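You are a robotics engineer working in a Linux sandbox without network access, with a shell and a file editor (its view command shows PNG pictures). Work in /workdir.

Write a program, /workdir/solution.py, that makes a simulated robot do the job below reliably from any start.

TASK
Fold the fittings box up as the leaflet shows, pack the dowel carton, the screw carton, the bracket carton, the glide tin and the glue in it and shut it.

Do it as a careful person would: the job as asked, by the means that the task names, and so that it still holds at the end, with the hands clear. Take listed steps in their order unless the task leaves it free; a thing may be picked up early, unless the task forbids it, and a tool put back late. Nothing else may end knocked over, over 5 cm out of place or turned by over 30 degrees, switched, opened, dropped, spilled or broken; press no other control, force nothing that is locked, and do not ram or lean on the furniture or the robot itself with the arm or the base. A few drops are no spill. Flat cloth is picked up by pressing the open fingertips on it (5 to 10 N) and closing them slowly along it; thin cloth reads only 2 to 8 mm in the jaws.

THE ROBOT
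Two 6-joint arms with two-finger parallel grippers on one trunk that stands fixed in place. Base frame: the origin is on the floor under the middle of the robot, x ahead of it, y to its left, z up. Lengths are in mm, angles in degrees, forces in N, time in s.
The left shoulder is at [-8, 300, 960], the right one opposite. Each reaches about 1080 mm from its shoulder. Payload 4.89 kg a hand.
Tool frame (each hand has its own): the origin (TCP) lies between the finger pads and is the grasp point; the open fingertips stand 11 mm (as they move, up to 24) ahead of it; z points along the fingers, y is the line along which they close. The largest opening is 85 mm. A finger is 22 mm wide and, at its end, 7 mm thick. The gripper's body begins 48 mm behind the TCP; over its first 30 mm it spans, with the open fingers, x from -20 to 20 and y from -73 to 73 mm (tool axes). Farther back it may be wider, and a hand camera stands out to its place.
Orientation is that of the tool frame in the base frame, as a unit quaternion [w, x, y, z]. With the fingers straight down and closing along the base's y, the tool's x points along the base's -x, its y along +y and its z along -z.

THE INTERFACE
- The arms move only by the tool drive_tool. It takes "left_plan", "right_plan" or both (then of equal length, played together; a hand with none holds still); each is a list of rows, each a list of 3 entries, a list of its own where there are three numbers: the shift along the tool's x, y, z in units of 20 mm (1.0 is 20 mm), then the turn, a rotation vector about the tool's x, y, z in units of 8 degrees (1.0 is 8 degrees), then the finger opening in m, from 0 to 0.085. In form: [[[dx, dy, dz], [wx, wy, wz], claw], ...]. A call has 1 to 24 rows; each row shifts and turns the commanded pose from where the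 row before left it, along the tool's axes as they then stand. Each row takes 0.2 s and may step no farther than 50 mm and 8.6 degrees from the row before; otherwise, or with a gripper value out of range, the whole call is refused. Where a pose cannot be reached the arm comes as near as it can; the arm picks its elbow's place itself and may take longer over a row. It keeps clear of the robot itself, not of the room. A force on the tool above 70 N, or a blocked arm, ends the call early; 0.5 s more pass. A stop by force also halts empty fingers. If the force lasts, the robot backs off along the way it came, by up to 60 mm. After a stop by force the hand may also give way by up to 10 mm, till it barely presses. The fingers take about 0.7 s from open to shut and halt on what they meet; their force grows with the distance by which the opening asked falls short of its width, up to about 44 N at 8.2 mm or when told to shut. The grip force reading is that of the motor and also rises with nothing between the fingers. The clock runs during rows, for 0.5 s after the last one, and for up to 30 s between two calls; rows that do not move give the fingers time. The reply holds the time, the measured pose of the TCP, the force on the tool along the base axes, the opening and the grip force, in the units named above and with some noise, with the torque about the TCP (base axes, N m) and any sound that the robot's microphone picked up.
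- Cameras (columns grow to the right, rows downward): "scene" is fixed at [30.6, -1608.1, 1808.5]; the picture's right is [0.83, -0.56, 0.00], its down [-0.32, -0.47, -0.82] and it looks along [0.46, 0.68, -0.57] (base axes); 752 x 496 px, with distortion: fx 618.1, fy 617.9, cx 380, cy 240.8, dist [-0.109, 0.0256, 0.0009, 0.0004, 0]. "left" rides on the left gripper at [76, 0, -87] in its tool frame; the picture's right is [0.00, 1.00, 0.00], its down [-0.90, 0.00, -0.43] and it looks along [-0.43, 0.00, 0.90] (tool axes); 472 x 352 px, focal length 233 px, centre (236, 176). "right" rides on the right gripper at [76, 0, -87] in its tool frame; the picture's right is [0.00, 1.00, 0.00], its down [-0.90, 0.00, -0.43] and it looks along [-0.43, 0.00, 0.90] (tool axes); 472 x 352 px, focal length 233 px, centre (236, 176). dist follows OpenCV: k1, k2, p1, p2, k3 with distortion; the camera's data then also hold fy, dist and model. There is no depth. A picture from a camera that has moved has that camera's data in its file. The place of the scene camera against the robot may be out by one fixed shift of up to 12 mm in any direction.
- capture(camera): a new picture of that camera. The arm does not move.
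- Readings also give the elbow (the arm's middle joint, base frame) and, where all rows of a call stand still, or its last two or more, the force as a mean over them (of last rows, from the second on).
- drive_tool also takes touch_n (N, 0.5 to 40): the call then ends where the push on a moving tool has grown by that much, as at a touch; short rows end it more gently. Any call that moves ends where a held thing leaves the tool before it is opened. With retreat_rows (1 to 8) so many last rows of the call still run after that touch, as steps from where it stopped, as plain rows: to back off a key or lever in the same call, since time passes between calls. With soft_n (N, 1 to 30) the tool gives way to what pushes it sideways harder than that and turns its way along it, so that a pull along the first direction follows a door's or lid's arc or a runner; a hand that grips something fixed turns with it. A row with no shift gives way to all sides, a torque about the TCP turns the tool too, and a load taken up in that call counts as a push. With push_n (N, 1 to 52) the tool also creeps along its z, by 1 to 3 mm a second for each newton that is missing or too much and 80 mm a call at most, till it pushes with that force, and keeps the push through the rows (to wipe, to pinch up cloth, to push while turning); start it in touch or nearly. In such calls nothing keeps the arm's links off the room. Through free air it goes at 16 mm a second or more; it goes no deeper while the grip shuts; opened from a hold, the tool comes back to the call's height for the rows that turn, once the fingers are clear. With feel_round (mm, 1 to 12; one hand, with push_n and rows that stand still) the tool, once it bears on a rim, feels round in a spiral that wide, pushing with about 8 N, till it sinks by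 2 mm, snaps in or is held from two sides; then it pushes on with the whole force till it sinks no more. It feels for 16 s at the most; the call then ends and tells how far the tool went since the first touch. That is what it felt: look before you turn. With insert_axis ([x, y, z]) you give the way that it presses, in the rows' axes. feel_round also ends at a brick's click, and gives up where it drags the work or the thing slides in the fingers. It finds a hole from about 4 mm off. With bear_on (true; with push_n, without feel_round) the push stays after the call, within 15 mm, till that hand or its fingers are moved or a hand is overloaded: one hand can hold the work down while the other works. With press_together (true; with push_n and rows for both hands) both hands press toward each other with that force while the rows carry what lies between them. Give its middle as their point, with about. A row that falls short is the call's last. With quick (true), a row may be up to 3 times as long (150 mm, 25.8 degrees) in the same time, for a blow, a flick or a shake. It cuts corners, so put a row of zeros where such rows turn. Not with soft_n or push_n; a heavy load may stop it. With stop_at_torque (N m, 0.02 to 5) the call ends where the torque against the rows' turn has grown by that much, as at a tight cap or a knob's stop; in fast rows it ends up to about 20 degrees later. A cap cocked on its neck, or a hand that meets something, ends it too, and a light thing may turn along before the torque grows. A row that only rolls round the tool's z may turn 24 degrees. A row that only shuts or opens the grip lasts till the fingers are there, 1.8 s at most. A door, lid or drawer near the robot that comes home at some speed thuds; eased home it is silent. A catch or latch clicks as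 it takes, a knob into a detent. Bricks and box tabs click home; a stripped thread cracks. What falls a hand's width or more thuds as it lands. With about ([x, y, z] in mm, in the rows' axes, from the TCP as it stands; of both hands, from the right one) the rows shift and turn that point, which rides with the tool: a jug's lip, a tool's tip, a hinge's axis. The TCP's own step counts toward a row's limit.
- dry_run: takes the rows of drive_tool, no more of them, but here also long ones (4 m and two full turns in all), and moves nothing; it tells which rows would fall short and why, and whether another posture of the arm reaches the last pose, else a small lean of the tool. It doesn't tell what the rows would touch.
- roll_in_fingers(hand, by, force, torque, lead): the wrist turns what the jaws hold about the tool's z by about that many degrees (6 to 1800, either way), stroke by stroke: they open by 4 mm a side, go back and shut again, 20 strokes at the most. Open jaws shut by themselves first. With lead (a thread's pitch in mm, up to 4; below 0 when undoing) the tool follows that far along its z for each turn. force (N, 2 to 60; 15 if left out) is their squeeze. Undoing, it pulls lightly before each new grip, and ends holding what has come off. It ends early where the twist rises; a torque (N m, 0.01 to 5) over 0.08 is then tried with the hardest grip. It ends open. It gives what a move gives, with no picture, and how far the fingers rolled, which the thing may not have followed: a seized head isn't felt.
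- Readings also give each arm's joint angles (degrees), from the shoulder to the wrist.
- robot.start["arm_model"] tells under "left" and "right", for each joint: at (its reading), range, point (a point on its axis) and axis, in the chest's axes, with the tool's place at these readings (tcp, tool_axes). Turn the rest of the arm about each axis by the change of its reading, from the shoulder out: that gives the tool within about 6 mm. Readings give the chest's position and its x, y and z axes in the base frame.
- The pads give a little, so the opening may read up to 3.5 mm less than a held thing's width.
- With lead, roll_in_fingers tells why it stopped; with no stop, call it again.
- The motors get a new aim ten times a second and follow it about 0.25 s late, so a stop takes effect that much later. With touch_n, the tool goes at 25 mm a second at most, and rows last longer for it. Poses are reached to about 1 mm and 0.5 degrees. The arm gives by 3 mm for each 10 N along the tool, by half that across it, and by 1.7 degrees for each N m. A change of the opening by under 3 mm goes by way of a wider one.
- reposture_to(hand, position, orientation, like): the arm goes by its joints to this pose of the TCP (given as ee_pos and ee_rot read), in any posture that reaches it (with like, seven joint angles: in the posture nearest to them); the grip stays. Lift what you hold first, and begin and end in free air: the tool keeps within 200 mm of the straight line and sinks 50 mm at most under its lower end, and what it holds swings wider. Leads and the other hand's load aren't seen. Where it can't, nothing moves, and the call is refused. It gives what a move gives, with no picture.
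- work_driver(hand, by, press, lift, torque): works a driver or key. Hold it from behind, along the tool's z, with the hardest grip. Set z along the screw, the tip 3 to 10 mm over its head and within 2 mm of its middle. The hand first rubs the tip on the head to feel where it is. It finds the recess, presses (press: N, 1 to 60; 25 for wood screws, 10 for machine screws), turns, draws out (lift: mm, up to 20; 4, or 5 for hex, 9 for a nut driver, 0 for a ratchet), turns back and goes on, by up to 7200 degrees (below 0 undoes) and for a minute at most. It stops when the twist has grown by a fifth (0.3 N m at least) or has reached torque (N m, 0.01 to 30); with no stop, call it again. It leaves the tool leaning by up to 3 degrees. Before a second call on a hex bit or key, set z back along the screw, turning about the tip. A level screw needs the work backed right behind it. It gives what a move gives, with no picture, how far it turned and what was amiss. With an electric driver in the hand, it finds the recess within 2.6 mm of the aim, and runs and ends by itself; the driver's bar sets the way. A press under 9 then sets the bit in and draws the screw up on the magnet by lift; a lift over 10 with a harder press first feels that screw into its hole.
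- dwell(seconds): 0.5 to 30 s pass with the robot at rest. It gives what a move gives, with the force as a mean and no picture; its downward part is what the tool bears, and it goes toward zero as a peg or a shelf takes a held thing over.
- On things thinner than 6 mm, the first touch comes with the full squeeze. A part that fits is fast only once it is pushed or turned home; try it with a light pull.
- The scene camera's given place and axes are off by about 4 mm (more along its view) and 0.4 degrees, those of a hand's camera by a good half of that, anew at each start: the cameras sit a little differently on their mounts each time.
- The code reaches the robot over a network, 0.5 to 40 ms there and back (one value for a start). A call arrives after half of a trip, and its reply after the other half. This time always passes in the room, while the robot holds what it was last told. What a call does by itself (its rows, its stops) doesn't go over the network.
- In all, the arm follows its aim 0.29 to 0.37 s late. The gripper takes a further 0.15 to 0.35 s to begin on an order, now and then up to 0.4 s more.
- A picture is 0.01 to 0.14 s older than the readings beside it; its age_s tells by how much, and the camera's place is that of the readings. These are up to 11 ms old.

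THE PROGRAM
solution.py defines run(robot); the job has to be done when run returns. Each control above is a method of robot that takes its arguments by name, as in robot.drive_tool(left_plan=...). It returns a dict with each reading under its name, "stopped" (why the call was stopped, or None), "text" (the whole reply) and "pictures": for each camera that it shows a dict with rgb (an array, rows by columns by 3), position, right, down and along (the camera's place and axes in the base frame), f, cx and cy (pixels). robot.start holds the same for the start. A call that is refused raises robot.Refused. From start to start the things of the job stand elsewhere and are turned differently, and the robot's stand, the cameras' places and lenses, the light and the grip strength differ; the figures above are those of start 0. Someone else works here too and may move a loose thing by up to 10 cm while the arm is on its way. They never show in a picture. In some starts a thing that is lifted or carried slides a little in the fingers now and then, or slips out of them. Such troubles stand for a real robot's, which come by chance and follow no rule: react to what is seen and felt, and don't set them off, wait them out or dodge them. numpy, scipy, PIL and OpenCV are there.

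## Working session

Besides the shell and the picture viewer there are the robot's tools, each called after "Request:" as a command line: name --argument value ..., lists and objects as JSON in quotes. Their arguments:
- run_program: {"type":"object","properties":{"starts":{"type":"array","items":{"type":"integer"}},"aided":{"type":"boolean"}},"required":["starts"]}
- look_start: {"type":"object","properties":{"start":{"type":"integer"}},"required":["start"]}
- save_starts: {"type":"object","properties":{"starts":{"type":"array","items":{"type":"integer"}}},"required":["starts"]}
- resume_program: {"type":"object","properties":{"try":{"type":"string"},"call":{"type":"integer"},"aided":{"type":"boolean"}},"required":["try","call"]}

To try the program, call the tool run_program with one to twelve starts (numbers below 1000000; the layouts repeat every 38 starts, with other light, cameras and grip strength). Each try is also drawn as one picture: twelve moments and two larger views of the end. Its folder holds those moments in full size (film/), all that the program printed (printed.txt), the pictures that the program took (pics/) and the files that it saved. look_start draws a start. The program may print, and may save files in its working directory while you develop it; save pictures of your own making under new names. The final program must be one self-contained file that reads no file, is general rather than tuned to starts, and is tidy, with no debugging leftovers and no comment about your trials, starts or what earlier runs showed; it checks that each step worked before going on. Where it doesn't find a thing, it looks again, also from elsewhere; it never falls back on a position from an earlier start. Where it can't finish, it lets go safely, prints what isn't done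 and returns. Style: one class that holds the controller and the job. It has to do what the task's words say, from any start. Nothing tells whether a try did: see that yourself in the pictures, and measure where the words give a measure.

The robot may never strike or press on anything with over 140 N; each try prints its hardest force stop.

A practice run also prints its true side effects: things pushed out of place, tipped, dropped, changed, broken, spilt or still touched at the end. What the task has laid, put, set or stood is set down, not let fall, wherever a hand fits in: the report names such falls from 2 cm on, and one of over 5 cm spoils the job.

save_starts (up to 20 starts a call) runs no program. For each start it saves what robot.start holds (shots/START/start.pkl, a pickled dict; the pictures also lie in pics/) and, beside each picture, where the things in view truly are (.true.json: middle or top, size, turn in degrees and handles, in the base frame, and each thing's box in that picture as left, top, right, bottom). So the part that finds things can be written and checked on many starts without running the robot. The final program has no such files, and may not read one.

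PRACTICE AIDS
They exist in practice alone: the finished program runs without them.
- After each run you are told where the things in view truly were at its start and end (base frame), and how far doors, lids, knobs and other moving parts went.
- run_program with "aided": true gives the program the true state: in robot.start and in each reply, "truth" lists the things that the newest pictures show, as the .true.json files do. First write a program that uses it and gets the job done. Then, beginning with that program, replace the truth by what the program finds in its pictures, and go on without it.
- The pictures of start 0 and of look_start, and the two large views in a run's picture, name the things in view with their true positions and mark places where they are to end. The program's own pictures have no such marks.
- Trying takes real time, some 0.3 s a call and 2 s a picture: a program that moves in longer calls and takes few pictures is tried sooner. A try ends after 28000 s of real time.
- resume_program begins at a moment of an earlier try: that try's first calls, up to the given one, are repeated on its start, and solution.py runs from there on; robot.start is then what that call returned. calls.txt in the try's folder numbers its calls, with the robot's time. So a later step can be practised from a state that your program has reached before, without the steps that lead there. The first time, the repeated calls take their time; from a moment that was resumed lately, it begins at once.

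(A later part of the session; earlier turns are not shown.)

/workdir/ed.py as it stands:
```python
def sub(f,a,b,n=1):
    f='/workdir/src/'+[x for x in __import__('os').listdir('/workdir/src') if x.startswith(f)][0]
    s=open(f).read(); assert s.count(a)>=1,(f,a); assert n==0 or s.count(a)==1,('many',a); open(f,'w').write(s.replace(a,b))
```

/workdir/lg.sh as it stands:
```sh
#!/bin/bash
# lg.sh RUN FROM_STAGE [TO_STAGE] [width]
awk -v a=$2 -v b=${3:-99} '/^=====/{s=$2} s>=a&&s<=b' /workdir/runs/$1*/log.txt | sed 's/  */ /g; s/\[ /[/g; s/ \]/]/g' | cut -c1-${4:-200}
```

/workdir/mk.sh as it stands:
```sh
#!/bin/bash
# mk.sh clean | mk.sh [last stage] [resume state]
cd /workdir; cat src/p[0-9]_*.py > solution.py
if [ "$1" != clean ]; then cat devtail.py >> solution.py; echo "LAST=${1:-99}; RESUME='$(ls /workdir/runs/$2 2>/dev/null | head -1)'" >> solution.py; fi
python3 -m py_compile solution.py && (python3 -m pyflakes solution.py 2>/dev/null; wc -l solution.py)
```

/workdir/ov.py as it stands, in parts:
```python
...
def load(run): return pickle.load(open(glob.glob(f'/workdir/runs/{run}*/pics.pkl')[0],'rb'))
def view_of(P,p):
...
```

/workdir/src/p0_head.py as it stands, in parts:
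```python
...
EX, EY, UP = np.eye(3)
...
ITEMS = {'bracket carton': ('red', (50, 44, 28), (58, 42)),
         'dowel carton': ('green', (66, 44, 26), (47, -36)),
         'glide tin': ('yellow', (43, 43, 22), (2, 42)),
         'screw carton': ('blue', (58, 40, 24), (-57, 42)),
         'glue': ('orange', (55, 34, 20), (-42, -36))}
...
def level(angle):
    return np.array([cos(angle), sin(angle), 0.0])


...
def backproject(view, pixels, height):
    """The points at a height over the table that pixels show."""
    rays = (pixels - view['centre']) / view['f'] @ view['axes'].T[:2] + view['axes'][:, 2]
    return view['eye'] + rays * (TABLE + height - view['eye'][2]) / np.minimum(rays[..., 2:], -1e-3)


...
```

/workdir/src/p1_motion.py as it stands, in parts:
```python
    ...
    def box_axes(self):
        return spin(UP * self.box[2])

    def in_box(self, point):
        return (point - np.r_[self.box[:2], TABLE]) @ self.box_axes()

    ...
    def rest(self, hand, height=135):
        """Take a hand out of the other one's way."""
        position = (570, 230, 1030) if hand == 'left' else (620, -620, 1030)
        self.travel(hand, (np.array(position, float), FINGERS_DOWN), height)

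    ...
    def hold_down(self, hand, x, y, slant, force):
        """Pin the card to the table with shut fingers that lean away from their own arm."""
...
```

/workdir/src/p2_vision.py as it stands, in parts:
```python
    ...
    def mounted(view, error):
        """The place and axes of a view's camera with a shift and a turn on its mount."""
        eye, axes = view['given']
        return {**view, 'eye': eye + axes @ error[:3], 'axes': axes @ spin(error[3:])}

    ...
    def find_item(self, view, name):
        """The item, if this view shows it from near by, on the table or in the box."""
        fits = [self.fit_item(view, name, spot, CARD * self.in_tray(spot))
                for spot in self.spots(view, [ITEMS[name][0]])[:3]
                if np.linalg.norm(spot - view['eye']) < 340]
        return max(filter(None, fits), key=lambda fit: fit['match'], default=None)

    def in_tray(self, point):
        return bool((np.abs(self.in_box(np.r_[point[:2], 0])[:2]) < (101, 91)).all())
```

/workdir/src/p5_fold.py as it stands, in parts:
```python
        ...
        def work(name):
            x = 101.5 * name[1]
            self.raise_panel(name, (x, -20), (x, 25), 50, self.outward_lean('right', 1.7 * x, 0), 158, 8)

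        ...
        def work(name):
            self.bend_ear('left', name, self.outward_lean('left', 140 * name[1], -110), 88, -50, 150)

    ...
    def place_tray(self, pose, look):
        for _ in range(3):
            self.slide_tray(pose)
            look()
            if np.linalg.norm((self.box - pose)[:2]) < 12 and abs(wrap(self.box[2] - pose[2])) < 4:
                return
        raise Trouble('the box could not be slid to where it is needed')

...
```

```bash
cd /workdir; cat > lg2.sh <<'E'
#!/bin/bash
./lg.sh $1 $2 ${3:-99} 400 | sed -E 's/(Rs|Ls|Rfe|Lfe|fw)(89|90|91) //g; s/wt(79|80|81) //; s/iw(98|99|100) //; s/stopped in row/SR/; s/work.raise_panel/rp/; s/ w0\.[0-9]//' | cut -c1-${4:-200}
E
chmod +x lg2.sh; ./lg2.sh 055 8 8 | grep "rp \|=" | tail -14;  ./lg2.sh 055 9 9 330; cat runs/055*/stops.txt | tail -5
```

```text
272 561s rp (l[2 -1 44]z6.1) R[-144.7 270.7 97.8] F[0. 0.6 -0.5] | 743 -69 180 Rbe81 Lbe73 flap99 Lw57 
273 566s rp (l[1 0 43]z6.1) R[155.8 242.8 41.1] F[0.1 -0.2 -0.2] | 743 -69 180 Rbe81 Lbe73 flap99 Lw57 
281 575s rp (l[-1 0 44]z6.1) R[145.7 239.2 18.6] F[15.3 0.6 0.8] | 743 -69 180 Rbe81 Lbe73 flap99 Rw27 Lw57 
282 576s rp (l[0 0 44]z6.1) R[156.4 239.8 14.] F[0.5 0.2 -0.2] | 743 -69 180 Rbe81 Lbe73 flap99 Rw8 Lw57 
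283 577s rp (l[0 -1 45]z6.1) R[156.8 270.6 1.9] F[0. 0.8 0.2] | 743 -69 180 Rbe81 Lbe73 flap99 Rw8 Lw57 
286 583s rp (l[0 0 44]z6.0) R[96.3 268.6 32.4] F[4.4 -2.2 2.7] | 743 -69 180 Rbe81 Lbe73 flap99 Rw112 Lw57 
287 586s rp (l[0 1 43]z6.0) R[144.6 270.4 99.8] F[-0.3 0.5 0.3] | 743 -69 180 Rbe81 Lbe73 flap99 Rw56 Lw56 
 = fit_box n=243 
 = locate True [742.9 -69.7 180.1] err[-0.1 -0.7 0.1]
 = fit_box n=98 
 = locate True [743.2 -69.7 180.1] err[0.2 -0.7 0.1]
 = measure_angle flap 101.0
 = measure_angle ('wing', -1) 57.0
 = measure_angle ('wing', 1) 57.0
===== 9 raise the back wall call 293
294 602s fold_back/hold_down L[-31.3 -31.5 61.] F[0.2 1. 0.1] | 743 -69 180 Rbe81 Lbe73 Lw56 
295 603s fold_back/hold_down L[-32.2 -31.7 14.2] F[1.2 0.4 -0.4] | 743 -69 180 Rbe81 Lbe73 Lw56 
296 604s fold_back/hold_down L[-29.5 -30.9 12.8] F[-0.2 0.3 0.6] | 743 -69 180 Rbe81 Lbe73 Lw56 
297 606s fold_back/hold_down L[-29.8 -30. 7.1] F[-0.3 -0.2 0.5] | 743 -69 180 Rbe81 Lbe73 Lw56 TOUCH
298 607s hold_down/bear_down L[-29.6 -29.7 6.7] F[9. -3. 30.5] | 743 -69 180 Rbe81 Lbe73 Lw56 
299 609s hold_down/bear_down L[-29.6 -29.8 6.7] F[-0.1 0.7 29.7] | 743 -69 180 Rbe81 Lbe73 Lw56 
300 612s fold_back/bend_ear (l[-1 2 29]z6.7) R[83.5 123.5 58.8] F[0.1 0.1 0.4] | 743 -69 180 Rbe81 Lbe73 flap99 Rw56 
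301 614s fold_back/bend_ear (l[-1 1 30]z6.7) R[83.4 123.9 11.] F[0.4 -0.3 0.5] | 743 -69 180 Rbe81 Lbe73 flap99 Rw56 
302 620s fold_back/bend_ear (l[-1 1 30]z6.7) R[76.2 58.4 10.9] F[-0.3 0.4 0.2] | 743 -69 180 Rbe159 Lbe73 Rw56 Lw56 
303 622s fold_back/bend_ear (l[-2 2 29]z6.7) R[64.5 94.2 82.9] F[-0.3 -1.4 0.7] | 743 -69 180 Rbe91 Lbe73 Rw56 Lw56 
304 625s fold_back/bend_ear (l[-1 1 30]z6.7) R[-81.3 124.1 60.2] F[-0.3 0.4 -0.2] | 743 -69 180 Rbe91 Lbe73 flap99 Lw56 
305 628s fold_back/bend_ear (l[0 1 30]z6.7) R[-81. 124.9 11.1] F[0.6 -0. 0.] | 743 -69 180 Rbe91 Lbe73 flap99 Lw56 
306 634s fold_back/bend_ear (l[0 1 30]z6.7) R[-73.9 58.5 10.4] F[0.5 -0.1 -0.6] | 743 -69 180 Rbe91 Lbe157 Rw56 Lw56 
307 636s fold_back/bend_ear (l[-1 0 30]z6.7) R[-61.5 93. 80.9] F[-0.2 -0.1 -0.5] | 743 -69 180 Rbe91 Lbe88 Rw56 Lw56 
308 640s fold_back/raise_back_wall (l[0 2 30]z6.7) R[106.6 233.1 81.7] F[0. 0. -1.3] w50.2 | 743 -69 180 Rbe91 Lbe88 flap99 Rw56 
309 643s fold_back/raise_back_wall (l[-1 1 30]z6.7) R[97.1 233.9 11.6] F[-2.9 -2.5 0.4] w3.2 | 743 -69 180 Rbe91 Lbe88 flap99 Rw89 
310 649s fold_back/raise_back_wall (l[1 1 28]z6.6) R[98.1 110.1 136.9] F[3.3 5.3 2.8] w3.0 | 742 -69 180 Rbe91 Lbe88 bw57 lid31 flap99 Rw90 
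311 650s fold_back/raise_back_wall (l[2 9 36]z6.5) R[97.6 65.3 140.2] F[7.1 3.3 0.] w3.0 | 743 -68 180 Rbe91 Lbe89 bw84 lid18 flap99 Rw90 
312 655s fold_back/raise_back_wall L[-30.2 -31.1 6.6] F[1. 6. 30.8] R[97.1 65.3 140.3] F[4.4 2. 0.3] w3.0 | 743 -68 180 Rbe91 Lbe89 bw84 lid18 flap99 Rw90 
313 656s fold_back/raise_back_wall (l[1 7 32]z6.6) R[97. 65.3 140.2] F[3.2 3.7 0.] w3.0 | 743 -68 180 Rbe91 Lbe89 bw84 lid18 flap99 Rw90 right hand out of reach, approached as far as the arm can: row 1 (row 1: the arm would meet the other arm; short by 5.0 mm and 2.0 degrees)
314 658s let_go (l[0 4 29]z6.5) R[96.8 66. 140.3] F[1.5 1.7 -0.3] w17.2 | 743 -68 180 Rbe91 Lbe89 bw75 lid29 flap99 Rw80 
315 662s let_go/rest (l[0 -1 29]z6.5) R[125.3 548.3 260.5] F[-0.1 -0.4 -1.] w16.6 | 743 -68 180 Rbe91 Lbe88 bw34 lid22 Rw57 Lw56 
316 666s let_go/rest L[173.4 -298.4 255.3] F[-0.5 0.3 -0.4] | 743 -67 180 lid22 flap99 Rw56 
317 669s let_go R[125.2 548.3 260.7] F[-0.2 -0.1 0.] w30.7 | 743 -67 180 lid22 flap99 Rw56 
318 670s let_go/rest R[124.5 550.5 266.1] F[-0.1 -0.7 0.2] w30.7 | 743 -67 180 lid22 flap99 Rw56 cat: 'runs/055*/stops.txt': No such file or directory
```

```bash
cd /workdir; cat > /tmp/e.py <<'E'
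from ed import sub
sub('p1','''    def hold_down(self, hand, x, y, slant, force):''','''    def hold_down(self, hand, x, y, slant, force, aside=0):''')
sub('p1',"toward = EY if hand == 'left' else -EY","toward = level((90 if hand == 'left' else -90) - aside)")
sub('p5',"self.hold_down('left', -30, -30, 24, 30)","self.hold_down('left', -38, -30, 24, 30, 30)")
E
python3 /tmp/e.py; ./mk.sh 99 '055*/state9.pkl'
```

```text
1685 solution.py
```

Request:
resume_program --try "055_start10" --call 293 --aided true

```text
start 10: the program ran to its end; ended at 695 s after 37 calls; force stops 0; side effects: none; picture: runs/056_start10/film.png
truly, at the start (base frame, mm): fittings box middle [769.0, -367.0, 741.0], turned 175.0 degrees; dowel carton middle [642.0, -113.0, 753.0], turned 96.0 degrees; fittings box inside top [769.0, -368.0, 743.0], turned 175.0 degrees; screw carton middle [662.0, -17.0, 752.0], turned 71.0 degrees; bracket carton middle [939.0, -176.0, 754.0], turned 30.0 degrees; glide tin middle [781.0, -107.0, 751.0], turned 172.0 degrees; glue middle [837.0, -16.0, 750.0], turned -42.0 degrees; fittings box right side middle [642.0, -356.0, 741.0], turned to 0.0 degrees (shut 90.0, open 0.0); fittings box right back ear middle [632.0, -471.0, 741.0], turned to 0.0 degrees (shut 90.0, open 0.0); fittings box right front ear middle [653.0, -238.0, 741.0], turned to -0.0 degrees (shut 90.0, open 0.0); fittings box right lid wing middle [632.0, -587.0, 741.0], turned to 0.0 degrees (shut 90.0, open 0.0); fittings box back wall middle [758.0, -483.0, 741.0], turned to -0.0 degrees (shut 90.0, open 0.0); fittings box front wall middle [779.0, -250.0, 741.0], turned to -0.0 degrees (shut 90.0, open 0.0); fittings box wall top middle [781.0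, -222.0, 741.0], turned to -0.0 degrees (shut 90.0, open 0.0); fittings box inner wall middle [784.0, -194.0, 741.0], turned to -0.0 degrees (shut 90.0, open 0.0); fittings box lid middle [749.0, -594.0, 741.0], turned to 0.0 degrees (shut 90.0, open 0.0)
truly, at the end (base frame, mm): fittings box middle [726.0, -68.0, 741.0], turned 90.0 degrees; dowel carton middle [740.0, -875.0, 753.0], turned -33.0 degrees; fittings box inside top [724.0, -68.0, 743.0], turned 90.0 degrees; screw carton middle [646.0, -851.0, 752.0], turned -37.0 degrees; bracket carton middle [647.0, -947.0, 754.0], turned -41.0 degrees; glide tin middle [741.0, -964.0, 751.0], turned 105.0 degrees; glue middle [823.0, -843.0, 750.0], turned -29.0 degrees; fittings box right lid wing middle [567.0, 39.0, 860.0], turned to 56.5 degrees (shut 90.0, open 0.0); fittings box lid flap middle [533.0, -69.0, 932.0], turned to 99.3 degrees (shut 90.0, open 0.0); fittings box lid middle [555.0, -69.0, 850.0], turned to 22.2 degrees (shut 90.0, open 0.0); fittings box right back ear middle [638.0, 5.0, 767.0], turned to 91.1 degrees (shut 90.0, open 0.0); fittings box right side middle [726.0, 33.0, 767.0], turned to 89.9 degrees (shut 90.0, open 0.0); fittings box back wall middle [615.0, -69.0, 758.0], turned to 39.5 degrees (shut 90.0, open 0.0); fittings box left lid wing middle [568.0, -177.0, 860.0], turned to 56.5 degrees (shut 90.0, open 0.0)
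truly, parts that move: fittings box right side turns from 90 (shut) to 0 (open) degrees: 0 at the start, 0 to 90 on the way, 89.9 at the end; fittings box right back ear turns from 90 (shut) to 0 (open) degrees: 0 at the start, 0 to 159.4 on the way, 91.1 at the end; fittings box right front ear turns from 90 (shut) to 0 (open) degrees: -0 at the start, -0 to -0 on the way, -0 at the end; fittings box right lid wing turns from 90 (shut) to 0 (open) degrees: 0 at the start, 0 to 111.6 on the way, 56.5 at the end; fittings box back wall turns from 90 (shut) to 0 (open) degrees: -0 at the start, -0.2 to 88.2 on the way, 39.5 at the end; fittings box front wall turns from 90 (shut) to 0 (open) degrees: -0 at the start, -0 to 89.7 on the way, 89.5 at the end; fittings box wall top turns from 90 (shut) to 0 (open) degrees: -0 at the start, -0 to 81 on the way, 81 at the end; fittings box inner wall turns from 90 (shut) to 0 (open) degrees: -0 at the start, -0 to 101.4 on the way, 98.1 at the end
[9:294@598s] [10:320@670s] Stopped: a pose was out of reach.
Not done: turn the box; pack the fittings; shut the box.
```

```bash
cd /workdir; ./lg2.sh 056 9 10 330 | tail -n +16 | sed 's/Rbe91 Lbe8.//'; ls runs/056*/film
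```

```text
309 641s fold_back/raise_back_wall (l[1 2 30]z6.3) R[105.7 233.2 84.1] F[-0.6 1. 0.4] w50.5 | 743 -69 180  flap99 Rw56 Lw56 
310 643s fold_back/raise_back_wall (l[1 1 30]z6.3) R[96.6 234.1 14.7] F[-1.5 -1.7 -0.8] w3.3 | 743 -69 180  flap99 Rw90 Lw56 
311 649s fold_back/raise_back_wall (l[1 2 29]z6.4) R[97.5 108.9 138.8] F[2.5 3.5 0.4] w2.7 | 743 -69 180  bw60 lid26 flap99 Rw90 Lw56 
312 650s fold_back/raise_back_wall (l[1 1 29]z6.4) R[97.7 63. 141.4] F[4. 4.1 -0.2] w2.7 | 743 -68 180 Rbe91 Lbe90 bw88 lid12 flap99 Rw90 Lw56 
313 655s fold_back/raise_back_wall L[-38.6 -30.7 6.4] F[0.6 1.3 30.] R[97.6 62.7 141.5] F[3.6 3.6 -0.4] w2.7 | 743 -68 180 Rbe91 Lbe90 bw88 lid12 flap99 Rw90 Lw56 
314 657s fold_back/raise_back_wall (l[0 -1 30]z6.4) R[97.9 148.4 128.4] F[1.3 -0.9 1.4] w2.7 | 743 -68 180  bw45 lid22 flap99 Rw89 Lw56 
315 659s fold_back/raise_back_wall (l[2 0 30]z6.4) R[106.2 94.9 151.1] F[0.3 -0.4 0.4] w43.9 | 743 -68 180  bw41 lid23 flap99 Rw57 Lw56 
316 660s fold_back/raise_back_wall (l[2 0 29]z6.4) R[60.7 149.7 299.8] F[0.3 -0.3 -0.3] w43.9 | 743 -68 180  bw41 lid23 flap99 Rw57 Lw56 
317 661s fold_back/lift_off L[-34.3 -30.8 100.4] F[-0.3 -0.4 -0.2] | 743 -68 180  bw41 lid23 flap99 Rw57 Lw56 
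318 666s fold_back/make_way L[19.7 -340.9 145.7] F[-0.7 -1.1 0.5] | 743 -68 180  bw41 lid23 flap99 Rw57 Lw56 
319 670s fold_back/inspect R[10.7 39.7 297.4] F[-0.3 -0.3 0.1] | 743 -68 180  bw41 lid23 flap99 Rw57 Lw56 
320 LOOK right fold_back inspect
 = fit_box n=223 wall top:78
 = locate True [743. -68.2 179.5] err[-0. -0.2 -0.5]
 = measure_angle back wall 39.0
===== 10 turn the box call 320
321 673s place_tray/slide_tray L[-0.3 -89. 62.1] F[0.2 -0.4 0.] w30.1 | 743 -68 180  bw41 lid23 flap99 Rw57 Lw56 
322 675s place_tray/slide_tray L[-1. -87. 20.8] F[0.4 -0.4 0.4] w30.1 | 743 -68 180  bw41 lid23 flap99 Rw57 Lw56 
323 677s place_tray/slide_tray L[-1. -87. 20.] F[-0.1 -0.3 0.1] w9.5 | 743 -70 180  bw40 lid23 flap99 Rw57 Lw56 
324 681s place_tray/slide_tray L[0.4 -88.2 21.3] F[-0. 0.3 -1.1] w9.5 | 725 -69 90  bw40 lid22 flap99 Rw56 Lw56 
325 683s place_tray/slide_tray L[0.4 -88.3 21.9] F[-0.8 0.2 1.1] w30.4 | 726 -68 90  bw40 lid22 flap99 Rw56 Lw56 
326 684s place_tray/slide_tray L[1.5 -88.9 61.2] F[0.4 0.8 0.4] w30.4 | 726 -68 90  bw40 lid22 flap99 Rw56 Lw56 left hand out of reach, approached as far as the arm can: row 2 (row 2: the arm would meet the other arm; short by 22.0 mm and 0.0 degrees)
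327 688s let_go/rest R[-550.5 107.8 266.4] F[-1.2 0.1 -0.1] | 726 -68 90  bw40 lid22 flap99 Rw56 Lw56 
328 689s let_go L[0.7 -89.3 62.7] F[0.6 0.8 -0.5] w44.1 | 726 -68 90  bw40 lid22 flap99 Rw56 Lw56 
329 694s let_go/rest L[301.1 158. 266.6] F[-0.9 -0.3 0.6] w44.1 | 726 -68 90 Rbe91 bw40 lid22 flap99 Rw56 Lw56 
330 695s let_go/rest R[-549.4 105. 264.6] F[-0.5 -0.4 -1.4] | 726 -68 90 Rbe91 bw40 lid22 flap99 Rw56 Lw56 
00_464s.png
01_489s.png
02_489s.png
03_515s.png
04_542s.png
05_571s.png
06_571s.png
07_603s.png
08_637s.png
09_673s.png
10_673s.png
11_695s.png
```

```bash
cd /workdir; cat > /tmp/e.py <<'E'
from ed import sub
sub('p5','''        self.place_tray((max(725''','''        self.rest('right', 300)
        self.place_tray((max(725''')
E
python3 /tmp/e.py; ./mk.sh 99 '056*/state10.pkl'
```

```text
1686 solution.py
```

Request:
resume_program --try "056_start10" --call 320 --aided true

```text
start 10: the program ran to its end; ended at 869 s after 114 calls; force stops 0; side effects: none; picture: runs/057_start10/film.png
truly, at the start (base frame, mm): fittings box middle [769.0, -367.0, 741.0], turned 175.0 degrees; dowel carton middle [642.0, -113.0, 753.0], turned 96.0 degrees; fittings box inside top [769.0, -368.0, 743.0], turned 175.0 degrees; screw carton middle [662.0, -17.0, 752.0], turned 71.0 degrees; bracket carton middle [939.0, -176.0, 754.0], turned 30.0 degrees; glide tin middle [781.0, -107.0, 751.0], turned 172.0 degrees; glue middle [837.0, -16.0, 750.0], turned -42.0 degrees; fittings box right side middle [642.0, -356.0, 741.0], turned to 0.0 degrees (shut 90.0, open 0.0); fittings box right back ear middle [632.0, -471.0, 741.0], turned to 0.0 degrees (shut 90.0, open 0.0); fittings box right front ear middle [653.0, -238.0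, 741.0], turned to -0.0 degrees (shut 90.0, open 0.0); fittings box right lid wing middle [632.0, -587.0, 741.0], turned to 0.0 degrees (shut 90.0, open 0.0); fittings box back wall middle [758.0, -483.0, 741.0], turned to -0.0 degrees (shut 90.0, open 0.0); fittings box front wall middle [779.0, -250.0, 741.0], turned to -0.0 degrees (shut 90.0, open 0.0); fittings box wall top middle [781.0, -222.0, 741.0], turned to -0.0 degrees (shut 90.0, open 0.0); fittings box inner wall middle [784.0, -194.0, 741.0], turned to -0.0 degrees (shut 90.0, open 0.0); fittings box lid middle [749.0, -594.0, 741.0], turned to 0.0 degrees (shut 90.0, open 0.0)
truly, at the end (base frame, mm): fittings box middle [727.0, -71.0, 741.0], turned 90.0 degrees; dowel carton middle [740.0, -875.0, 753.0], turned -33.0 degrees; fittings box inside top [726.0, -71.0, 743.0], turned 90.0 degrees; screw carton middle [682.0, -127.0, 755.0], turned 90.0 degrees; bracket carton middle [647.0, -947.0, 754.0], turned -41.0 degrees; glide tin middle [741.0, -964.0, 751.0], turned 105.0 degrees; glue middle [763.0, -114.0, 753.0], turned 90.0 degrees; fittings box right lid wing middle [568.0, 36.0, 860.0], turned to 56.5 degrees (shut 90.0, open 0.0); fittings box lid flap middle [534.0, -72.0, 932.0], turned to 99.3 degrees (shut 90.0, open 0.0); fittings box lid middle [556.0, -72.0, 850.0], turned to 22.0 degrees (shut 90.0, open 0.0); fittings box right back ear middle [639.0, 2.0, 767.0], turned to 91.0 degrees (shut 90.0, open 0.0); fittings box right side middle [727.0, 30.0, 767.0], turned to 89.9 degrees (shut 90.0, open 0.0); fittings box back wall middle [616.0, -72.0, 758.0], turned to 39.6 degrees (shut 90.0, open 0.0); fittings box left lid wing middle [569.0, -180.0, 860.0], turned to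 56.5 degrees (shut 90.0, open 0.0)
truly, parts that move: fittings box right side turns from 90 (shut) to 0 (open) degrees: 0 at the start, 0 to 89.9 on the way, 89.9 at the end; fittings box right back ear turns from 90 (shut) to 0 (open) degrees: 0 at the start, 0 to 159.4 on the way, 91 at the end; fittings box right front ear turns from 90 (shut) to 0 (open) degrees: -0 at the start, -0 to -0 on the way, -0 at the end; fittings box right lid wing turns from 90 (shut) to 0 (open) degrees: 0 at the start, 0 to 89.7 on the way, 56.5 at the end; fittings box back wall turns from 90 (shut) to 0 (open) degrees: -0 at the start, -0.1 to 41.2 on the way, 39.6 at the end; fittings box front wall turns from 90 (shut) to 0 (open) degrees: -0 at the start, -0 to 89.7 on the way, 89.5 at the end; fittings box wall top turns from 90 (shut) to 0 (open) degrees: -0 at the start, -0 to 81.2 on the way, 81.2 at the end; fittings box inner wall turns from 90 (shut) to 0 (open) degrees: -0 at the start, -0 to 99.4 on the way, 97.9 at the end
[10:321@671s] [11:332@700s] Stopped: the screw carton could not be picked up.
Not done: pack the fittings; shut the box.
```

```bash
cd /workdir; ./lg2.sh 057 10 11 330 | sed -E 's/ (Rbe|Lbe|bw|lid|flap|Rw|Lw)[0-9]+//g' | tail -n +7 | head -75
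```

```text
327 687s place_tray/slide_tray L[-1.3 -88.4 23.7] F[0.3 0. 0.6] w30.4 | 725 -71 90 
328 689s place_tray/slide_tray L[-0.8 -87.5 111.4] F[-0.3 0.4 0.2] w30.4 | 725 -71 90 
329 693s place_tray/rest L[298.2 156.2 264.4] F[0.2 0.1 -0.4] w30.4 | 725 -71 90 
330 696s place_tray/inspect R[-30.6 -7.8 275.8] F[-0.3 0.6 -0.1] | 725 -71 90 
331 LOOK right place_tray inspect
 = fit_box n=123 
 = locate True [725.2 -71.3 89.8] err[0.2 -0.3 -0.2]
332 700s place_tray/rest R[-550.3 105.3 262.8] F[-0.5 -0.6 -0.9] | 725 -71 90 
===== 11 pack the fittings call 332
333 703s pick/peer R[-770. -88.9 126.6] F[-1.2 -0.3 1.] w85.1 | 725 -71 90 
334 LOOK right pick peer
 = find_item glue [812.9 -837.1 -28.8] (55, 34, 20) m0.87 err[0.8 -0.1 0.2]
335 706s fetch/pick R[-766.8 -87.9 57.9] F[1. 0. 0.4] w85.1 | 725 -71 90 
336 LOOK right fetch pick
 = find_item glue [857.6 -901.2 331.2] (55, 34, 20) m0.79 err[1.5 -2.2 0.2]
337 708s pick/peer R[-820. -112.9 123.6] F[-0.3 0.3 -0.4] w85.1 | 725 -71 90 
338 LOOK right pick peer
 = find_item glue [856.6 -899.7 -29.4] (55, 34, 20) m0.87 err[0.5 -0.9 -0.4]
339 710s fetch/pick R[-826.6 -128.6 58.3] F[-0.1 0.3 0.2] w85.1 | 725 -71 90 
340 LOOK right fetch pick
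 = find_item glue [857.5 -900.2 -29.4] (55, 34, 20) m0.90 err[1.4 -1.4 -0.4]
341 712s fetch/pick R[-827.8 -130.4 42.3] F[0.2 0.4 0.1] w60.3 | 725 -71 90 
342 714s fetch/pick R[-829.3 -132.9 7.9] F[0.2 0.4 0.2] w60.3 | 725 -71 90 
343 716s fetch/pick R[-829.5 -133.2 3.7] F[-0.5 0.5 0.9] w33.7 | 725 -71 90 
344 721s deliver/carry R[-54.9 -36.6 40.9] F[-0.3 0.3 -0.8] w33.7 | 725 -71 90 
345 724s deliver/set_down R[-53.8 -36.7 6.8] F[-0.8 -0.7 0.1] w33.7 | 725 -71 90 TOUCH
346 725s deliver/set_down R[-54.1 -36.2 9.1] F[0.5 -0.4 -0.7] w45.6 | 728 -71 90 
347 726s fetch/deliver R[-53.9 -36.1 78.8] F[-0.1 -0.4 -0.1] w45.6 | 728 -71 90 
348 728s deliver/peer R[-41.6 -34.6 130.2] F[-0.4 -0.2 -0.5] w85.1 | 728 -71 90 
349 LOOK right deliver peer
 = find_item glue [764. -124.6 90.] (55, 34, 20) m0.68 err[0. 0.9 0.]
350 733s pick/peer R[-784.5 72.7 128.7] F[-0.7 -0. 0.3] w85.1 | 728 -71 90 
351 LOOK right pick peer
 = find_item screw carton [647.5 -850.9 -36.9] (58, 40, 24) m0.87 err[1.5 0.1 0.1]
352 735s fetch/pick R[-780.5 76.7 59.] F[0.2 0.4 -0.4] w85.1 | 728 -71 90 
353 LOOK right fetch pick
 = find_item screw carton [647.3 -850.9 -37.5] (58, 40, 24) m0.87 err[1.3 0.1 -0.5]
354 737s fetch/pick R[-780.5 76.3 44.5] F[0.4 -0.1 -0.5] w66.5 | 728 -71 90 
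355 738s fetch/pick R[-780.5 76.5 11.2] F[0.5 0.1 0.] w66.5 | 728 -71 90 
356 740s fetch/pick R[-780.4 76.4 6.2] F[-0.8 0.5 -0.6] w39.8 | 728 -71 90 
357 746s deliver/carry R[-339.7 57.7 20.3] F[0.1 -0.2 -0.3] w39.8 | 728 -71 90 
358 749s deliver/carry R[-55.9 42.1 41.1] F[0.3 0. -0.8] w39.8 | 728 -71 90 
359 751s deliver/set_down R[-56.4 42.7 9.3] F[0.6 0.6 2.3] w39.8 | 728 -71 90 TOUCH
360 753s deliver/set_down R[-56.5 42.4 10.2] F[0.5 0.5 0.2] w51.9 | 728 -71 90 
361 754s fetch/deliver R[-57.8 43.6 80.8] F[0.2 -0.4 0.8] w51.9 | 728 -71 90 
362 755s deliver/peer R[-57.4 42.9 128.9] F[-0.3 1.2 -0.1] w84.9 | 728 -71 90 
363 LOOK right deliver peer
 = find_item screw carton none
364 757s pick/peer R[-57.4 42.8 128.8] F[-0.5 -0.1 -0.8] w84.9 | 728 -71 90 
365 LOOK right pick peer
 = find_item screw carton none
366 762s search/overview R[-778.7 66. 336.6] F[0.2 0.1 0.] | 728 -71 90 
367 LOOK right search overview
368 766s search/overview R[-430.3 68.4 335.8] F[-0.8 -0.3 0.3] | 728 -71 90 
369 LOOK right search overview
370 769s hunt/peer R[-54.7 61.5 128.9] F[-0.9 -0.5 0.] w84.9 | 728 -71 90 
371 LOOK right hunt peer
 = find_item screw carton [683.7 -129.3 90.] (58, 40, 24) m0.68 err[0.7 -2.3 0.]
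372 771s fetch/pick R[-58.5 41.6 91.6] F[-1.1 1. 0.4] w84.9 | 728 -71 90 
373 LOOK right fetch pick
 = find_item screw carton none
374 772s fetch/pick R[-58.7 41.6 76.2] F[-0.1 0.8 -0.3] w65.9 | 728 -71 90 
375 775s fetch/pick R[-58.1 40.5 42.2] F[0.2 0.2 1.2] w65.9 | 728 -71 90 Ls92 TOUCH
376 776s fetch/pick R[-59.6 42. 113.] F[0.5 -0.7 -0.4] w65.9 | 728 -71 90 Ls92 
377 777s pick/peer R[-59.4 41.8 130.2] F[-0.4 -0.3 0.1] w84.9 | 728 -71 90 Ls92 
378 LOOK right pick peer
 = find_item screw carton none
379 783s search/overview R[-780.5 72.9 335.2] F[1. -0.5 -0.3] | 728 -71 90 
380 LOOK right search overview
381 786s search/overview R[-430.3 72.4 334.9] F[-0.9 -0. 0.3] | 728 -71 90 
382 LOOK right search overview
383 789s hunt/peer R[-52.7 61.6 130.] F[0. -0.3 -0.1] w85.0 | 728 -71 90 Ls92 
384 LOOK right hunt peer
 = find_item screw carton [683.5 -128.3 90.] (58, 40, 24) m0.69 err[0.5 -1.3 0.]
385 791s fetch/pick R[-57.1 43. 92.5] F[-0.6 1.3 0.7] w85.0 | 728 -71 90 Ls92 
```

```bash
cd /workdir; cat ov.py | head -30; python3 ov.py 057 349r 363r 371r 373r
```

```text
"""ov.py RUN n [n ...]: pictures of a run with the model as it was assumed at the next picture"""
from tv import *
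def load(run): return pickle.load(open(glob.glob(f'/workdir/runs/{run}*/pics.pkl')[0],'rb'))
def view_of(P,p):
    b=blank(); c=p['camera']; b.mount_error=p['err']; b.edge,b.table_gap,b.leaflet_gap=p['maps']; b.box=p['box']; b.angles=p['angles']
    if p['tc'] is not None: b.table_colour=p['tc']
    return b,b.read_picture(p['pic'],p['claw'])
def draw(img,v,pose,angles,col,z):
    F=panel_frames(angles)
    for n,pan in PANELS.items():
        t,s=F[n]; pts=placed(np.c_[np.array(pan[3],float),np.full(len(pan[3]),1.5)]@t.T+s,pose)
        if ((pts-v['eye'])@v['axes'][:,2]).min()>5: cv2.polylines(img,[((project(v,pts)+.5)*z).round().astype(np.int32)],True,col,1)
if __name__=='__main__':
    P=load(sys.argv[1]); out=[]; z=1.3
    for a in sys.argv[2:]:
        raw=a.endswith('r'); i=[k for k,p in enumerate(P) if p['n']==int(a.rstrip('r'))][0]; p=P[i]; b,v=view_of(P,p)
        img=cv2.resize(np.clip(p['pic']['rgb'][...,::-1]*1.4,0,255).astype(np.uint8),None,fx=z,fy=z)
        if b.box is not None and not raw: draw(img,v,P[i+1]['box'] if i+1<len(P) else b.box,b.angles,(0,255,0),z)
        cv2.putText(img,a,(4,16),0,.6,(0,255,255),2); out.append(cv2.resize(img,(613,457)))
    while len(out)%2 and len(out)>1: out.append(out[0]*0)
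    cv2.imwrite('/workdir/v/a.png',np.vstack([np.hstack(out[k:k+2]) for k in range(0,len(out),2)]))
```

View /workdir/v/a.png

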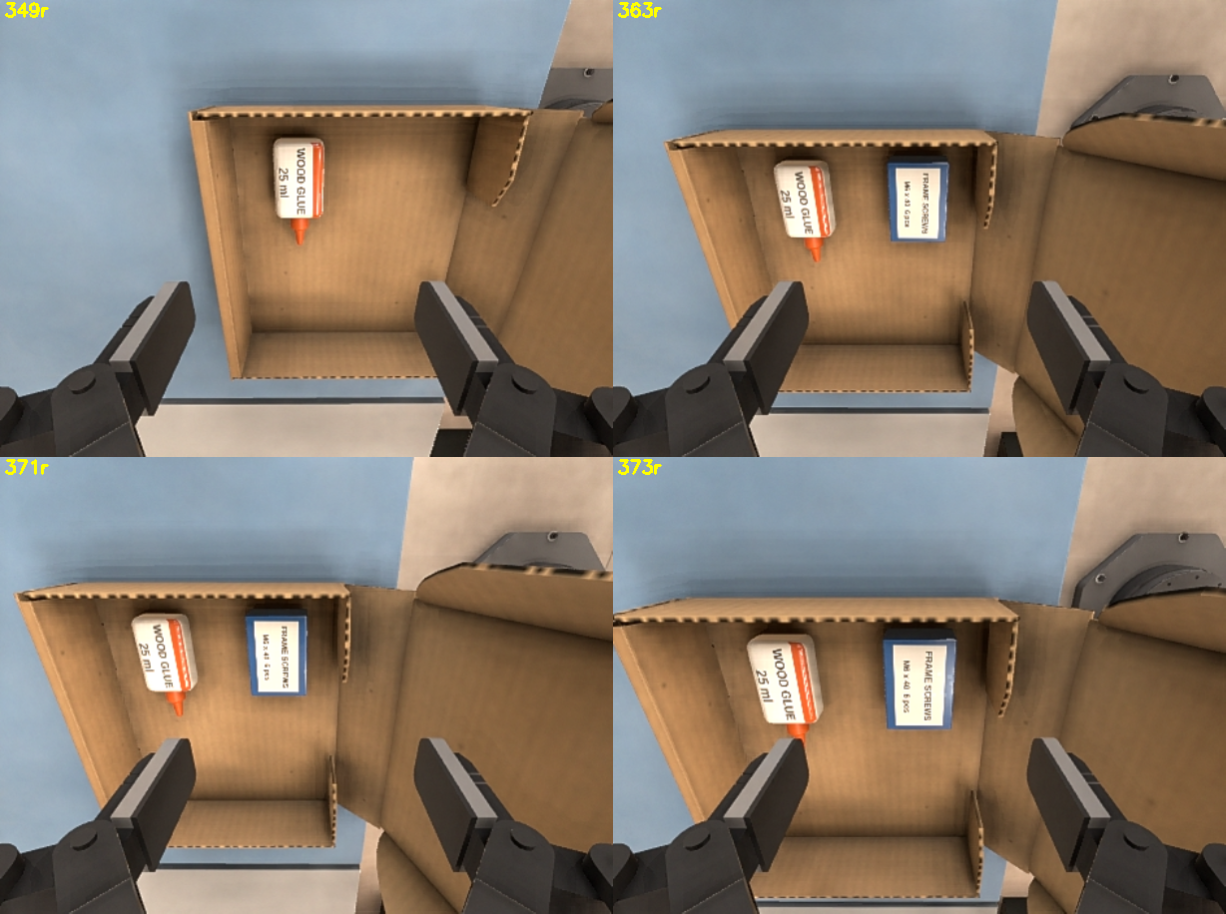

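```bash
cd /workdir; cat > tc.py <<'E'
from ov import *
P=load(sys.argv[1]); out=[]
col={'table':(200,160,120),'card':(60,110,160),'white':(255,255,255),'blue':(255,0,0),'green':(0,200,0),'red':(0,0,255),'orange':(0,140,255),'yellow':(0,255,255)}
for a in sys.argv[2:]:
    p=[p for p in P if p['n']==int(a)][0]; b,v=view_of(P,p)
    img=np.zeros((352,472,3),np.uint8)
    for k,c in col.items(): img[v[k]>.5]=c
    for n in ITEMS:
        r=b.find_item(v,n)
        if r:
            t=p['truth'].get(n); print(a,n,r['pose'].round(1),r['size'],round(r['match'],2),t and t['centre'])
    out.append(img)
while len(out)%2: out.append(out[0]*0)
cv2.imwrite('/workdir/v/a.png',np.vstack([np.hstack(out[k:k+2]) for k in range(0,len(out),2)]))
E
python3 tc.py 057 349 363 371 373; python3 - <<'E'
import sys; sys.argv=['x']
from ov import *
P=load('057')
for n,pts in ((363,[(242,135),(228,165),(150,135),(300,200),(190,200),(100,60)]),(351,[(236,150),(236,170),(100,60)])):
    p=[p for p in P if p['n']==n][0]; rgb=cv2.GaussianBlur(p['pic']['rgb'].astype(np.float32),(0,0),1)+4; L=np.log(rgb)
    for x,y in pts: print(n,x,y,rgb[y,x].round(),(L[y,x,::2]-L[y,x,1]-p['tc']).round(2))
E
```

```text
349 glue [ 764.  -124.6   90. ] (55, 34, 20) 0.68 [764.0, -113.0, 753.0]
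363 glue [ 764.7 -122.3   90. ] (55, 34, 20) 0.61 [764.0, -113.0, 753.0]
371 screw carton [ 683.7 -129.3   90. ] (58, 40, 24) 0.68 [683.0, -127.0, 755.0]
371 glue [ 764.7 -124.9   90. ] (55, 34, 20) 0.71 [764.0, -113.0, 753.0]
373 glue [ 765.  -119.6   88.8] (55, 34, 20) 0.7 [764.0, -113.0, 753.0]
363 242 135 [144. 130. 114.] [ 0.2 -0.2]
363 228 165 [195. 178. 158.] [ 0.2 -0.2]
363 150 135 [190. 168. 149.] [ 0.3 -0.2]
363 300 200 [106.  79.  54.] [ 0.4 -0.5]
363 190 200 [148. 110.  75.] [ 0.4 -0.5]
363 100 60 [100. 114. 125.] [-0. -0.]
351 236 150 [244. 231. 208.] [ 0.2 -0.2]
351 236 170 [246. 232. 210.] [ 0.2 -0.2]
351 100 60 [196. 177. 159.] [ 0.2 -0.2]
```

View /workdir/v/a.png

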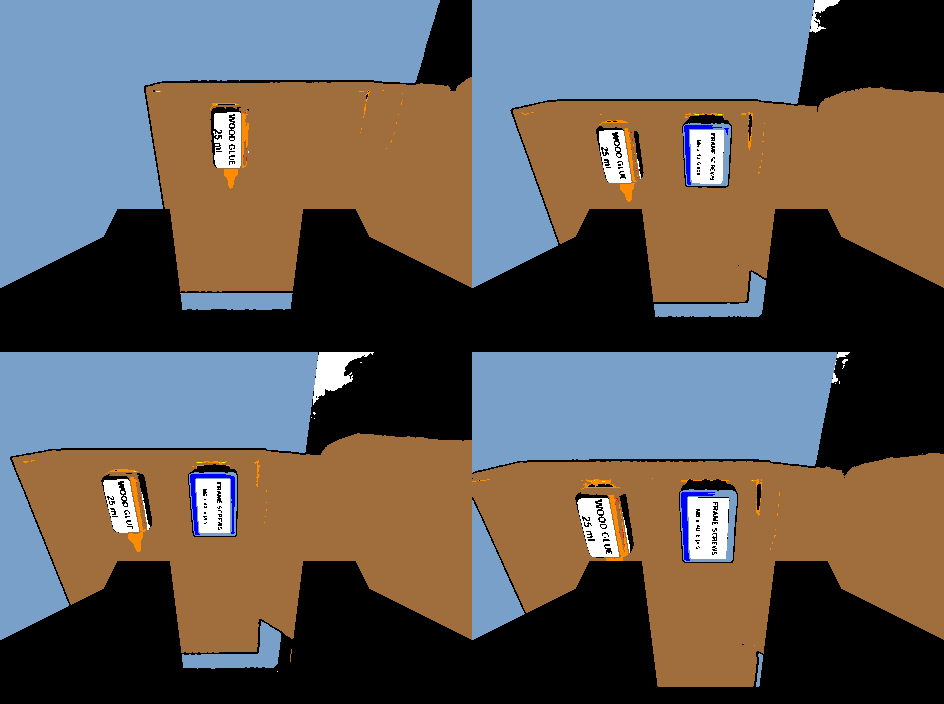

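```bash
cd /workdir; cat > /tmp/e.py <<'E'
from ed import sub
sub('p2','''        view.update(self.mounted(view, self.mount_error))
        return view
''','''        view.update(self.mounted(view, self.mount_error))
        if 'back wall' in self.angles:
            # In the warm light inside the box the blue carton takes on the table's colour.
            inside = self.in_tray(backproject(view, view['pixels'], 25))
            view['blue'] += view['table'] * inside
        return view
''')
sub('p2','''    def in_tray(self, point):
        return bool((np.abs(self.in_box(np.r_[point[:2], 0])[:2]) < (101, 91)).all())
''','''    def in_tray(self, points):
        return (np.abs((points[..., :2] - self.box[:2]) @ self.box_axes()[:2, :2]) < (101, 91)).all(-1)
''')
sub('p0',"""ITEMS = {'bracket carton': ('red', (50, 44, 28), (58, 42)),
         'dowel carton': ('green', (66, 44, 26), (47, -36)),
         'glide tin': ('yellow', (43, 43, 22), (2, 42)),
         'screw carton': ('blue', (58, 40, 24), (-57, 42)),
         'glue': ('orange', (55, 34, 20), (-42, -36))}""","""ITEMS = {'bracket carton': ('red', (50, 44, 28), (58, 39)),
         'dowel carton': ('green', (66, 44, 26), (47, -29)),
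         'glide tin': ('yellow', (43, 43, 22), (2, 39)),
         'screw carton': ('blue', (58, 40, 24), (-56, 39)),
         'glue': ('orange', (55, 34, 20), (-42, -29))}""")
sub('p0',"# Colour, size and place in the box (long side along X), in the order of packing.","# Colour, size and place in the box (long side along X).")
sub('p4',"min(85, grasp['span'] + 12)","min(85, grasp['span'] + 9)")
E
python3 /tmp/e.py; ./mk.sh 99 '057*/state11.pkl'; python3 tc.py 057 349 363 371 373
```

```text
1690 solution.py
349 glue [ 764.  -124.6   90. ] (55, 34, 20) 0.68 [764.0, -113.0, 753.0]
363 screw carton [ 683.  -127.1   90. ] (58, 40, 24) 0.88 [683.0, -127.0, 755.0]
363 glue [ 764.7 -122.3   90. ] (55, 34, 20) 0.61 [764.0, -113.0, 753.0]
371 screw carton [ 683.3 -126.8   90. ] (58, 40, 24) 0.89 [683.0, -127.0, 755.0]
371 glue [ 764.7 -124.9   90. ] (55, 34, 20) 0.71 [764.0, -113.0, 753.0]
373 screw carton [ 683.1 -127.    89.4] (58, 40, 24) 0.86 [683.0, -127.0, 755.0]
373 glue [ 765.  -119.6   88.8] (55, 34, 20) 0.7 [764.0, -113.0, 753.0]
```

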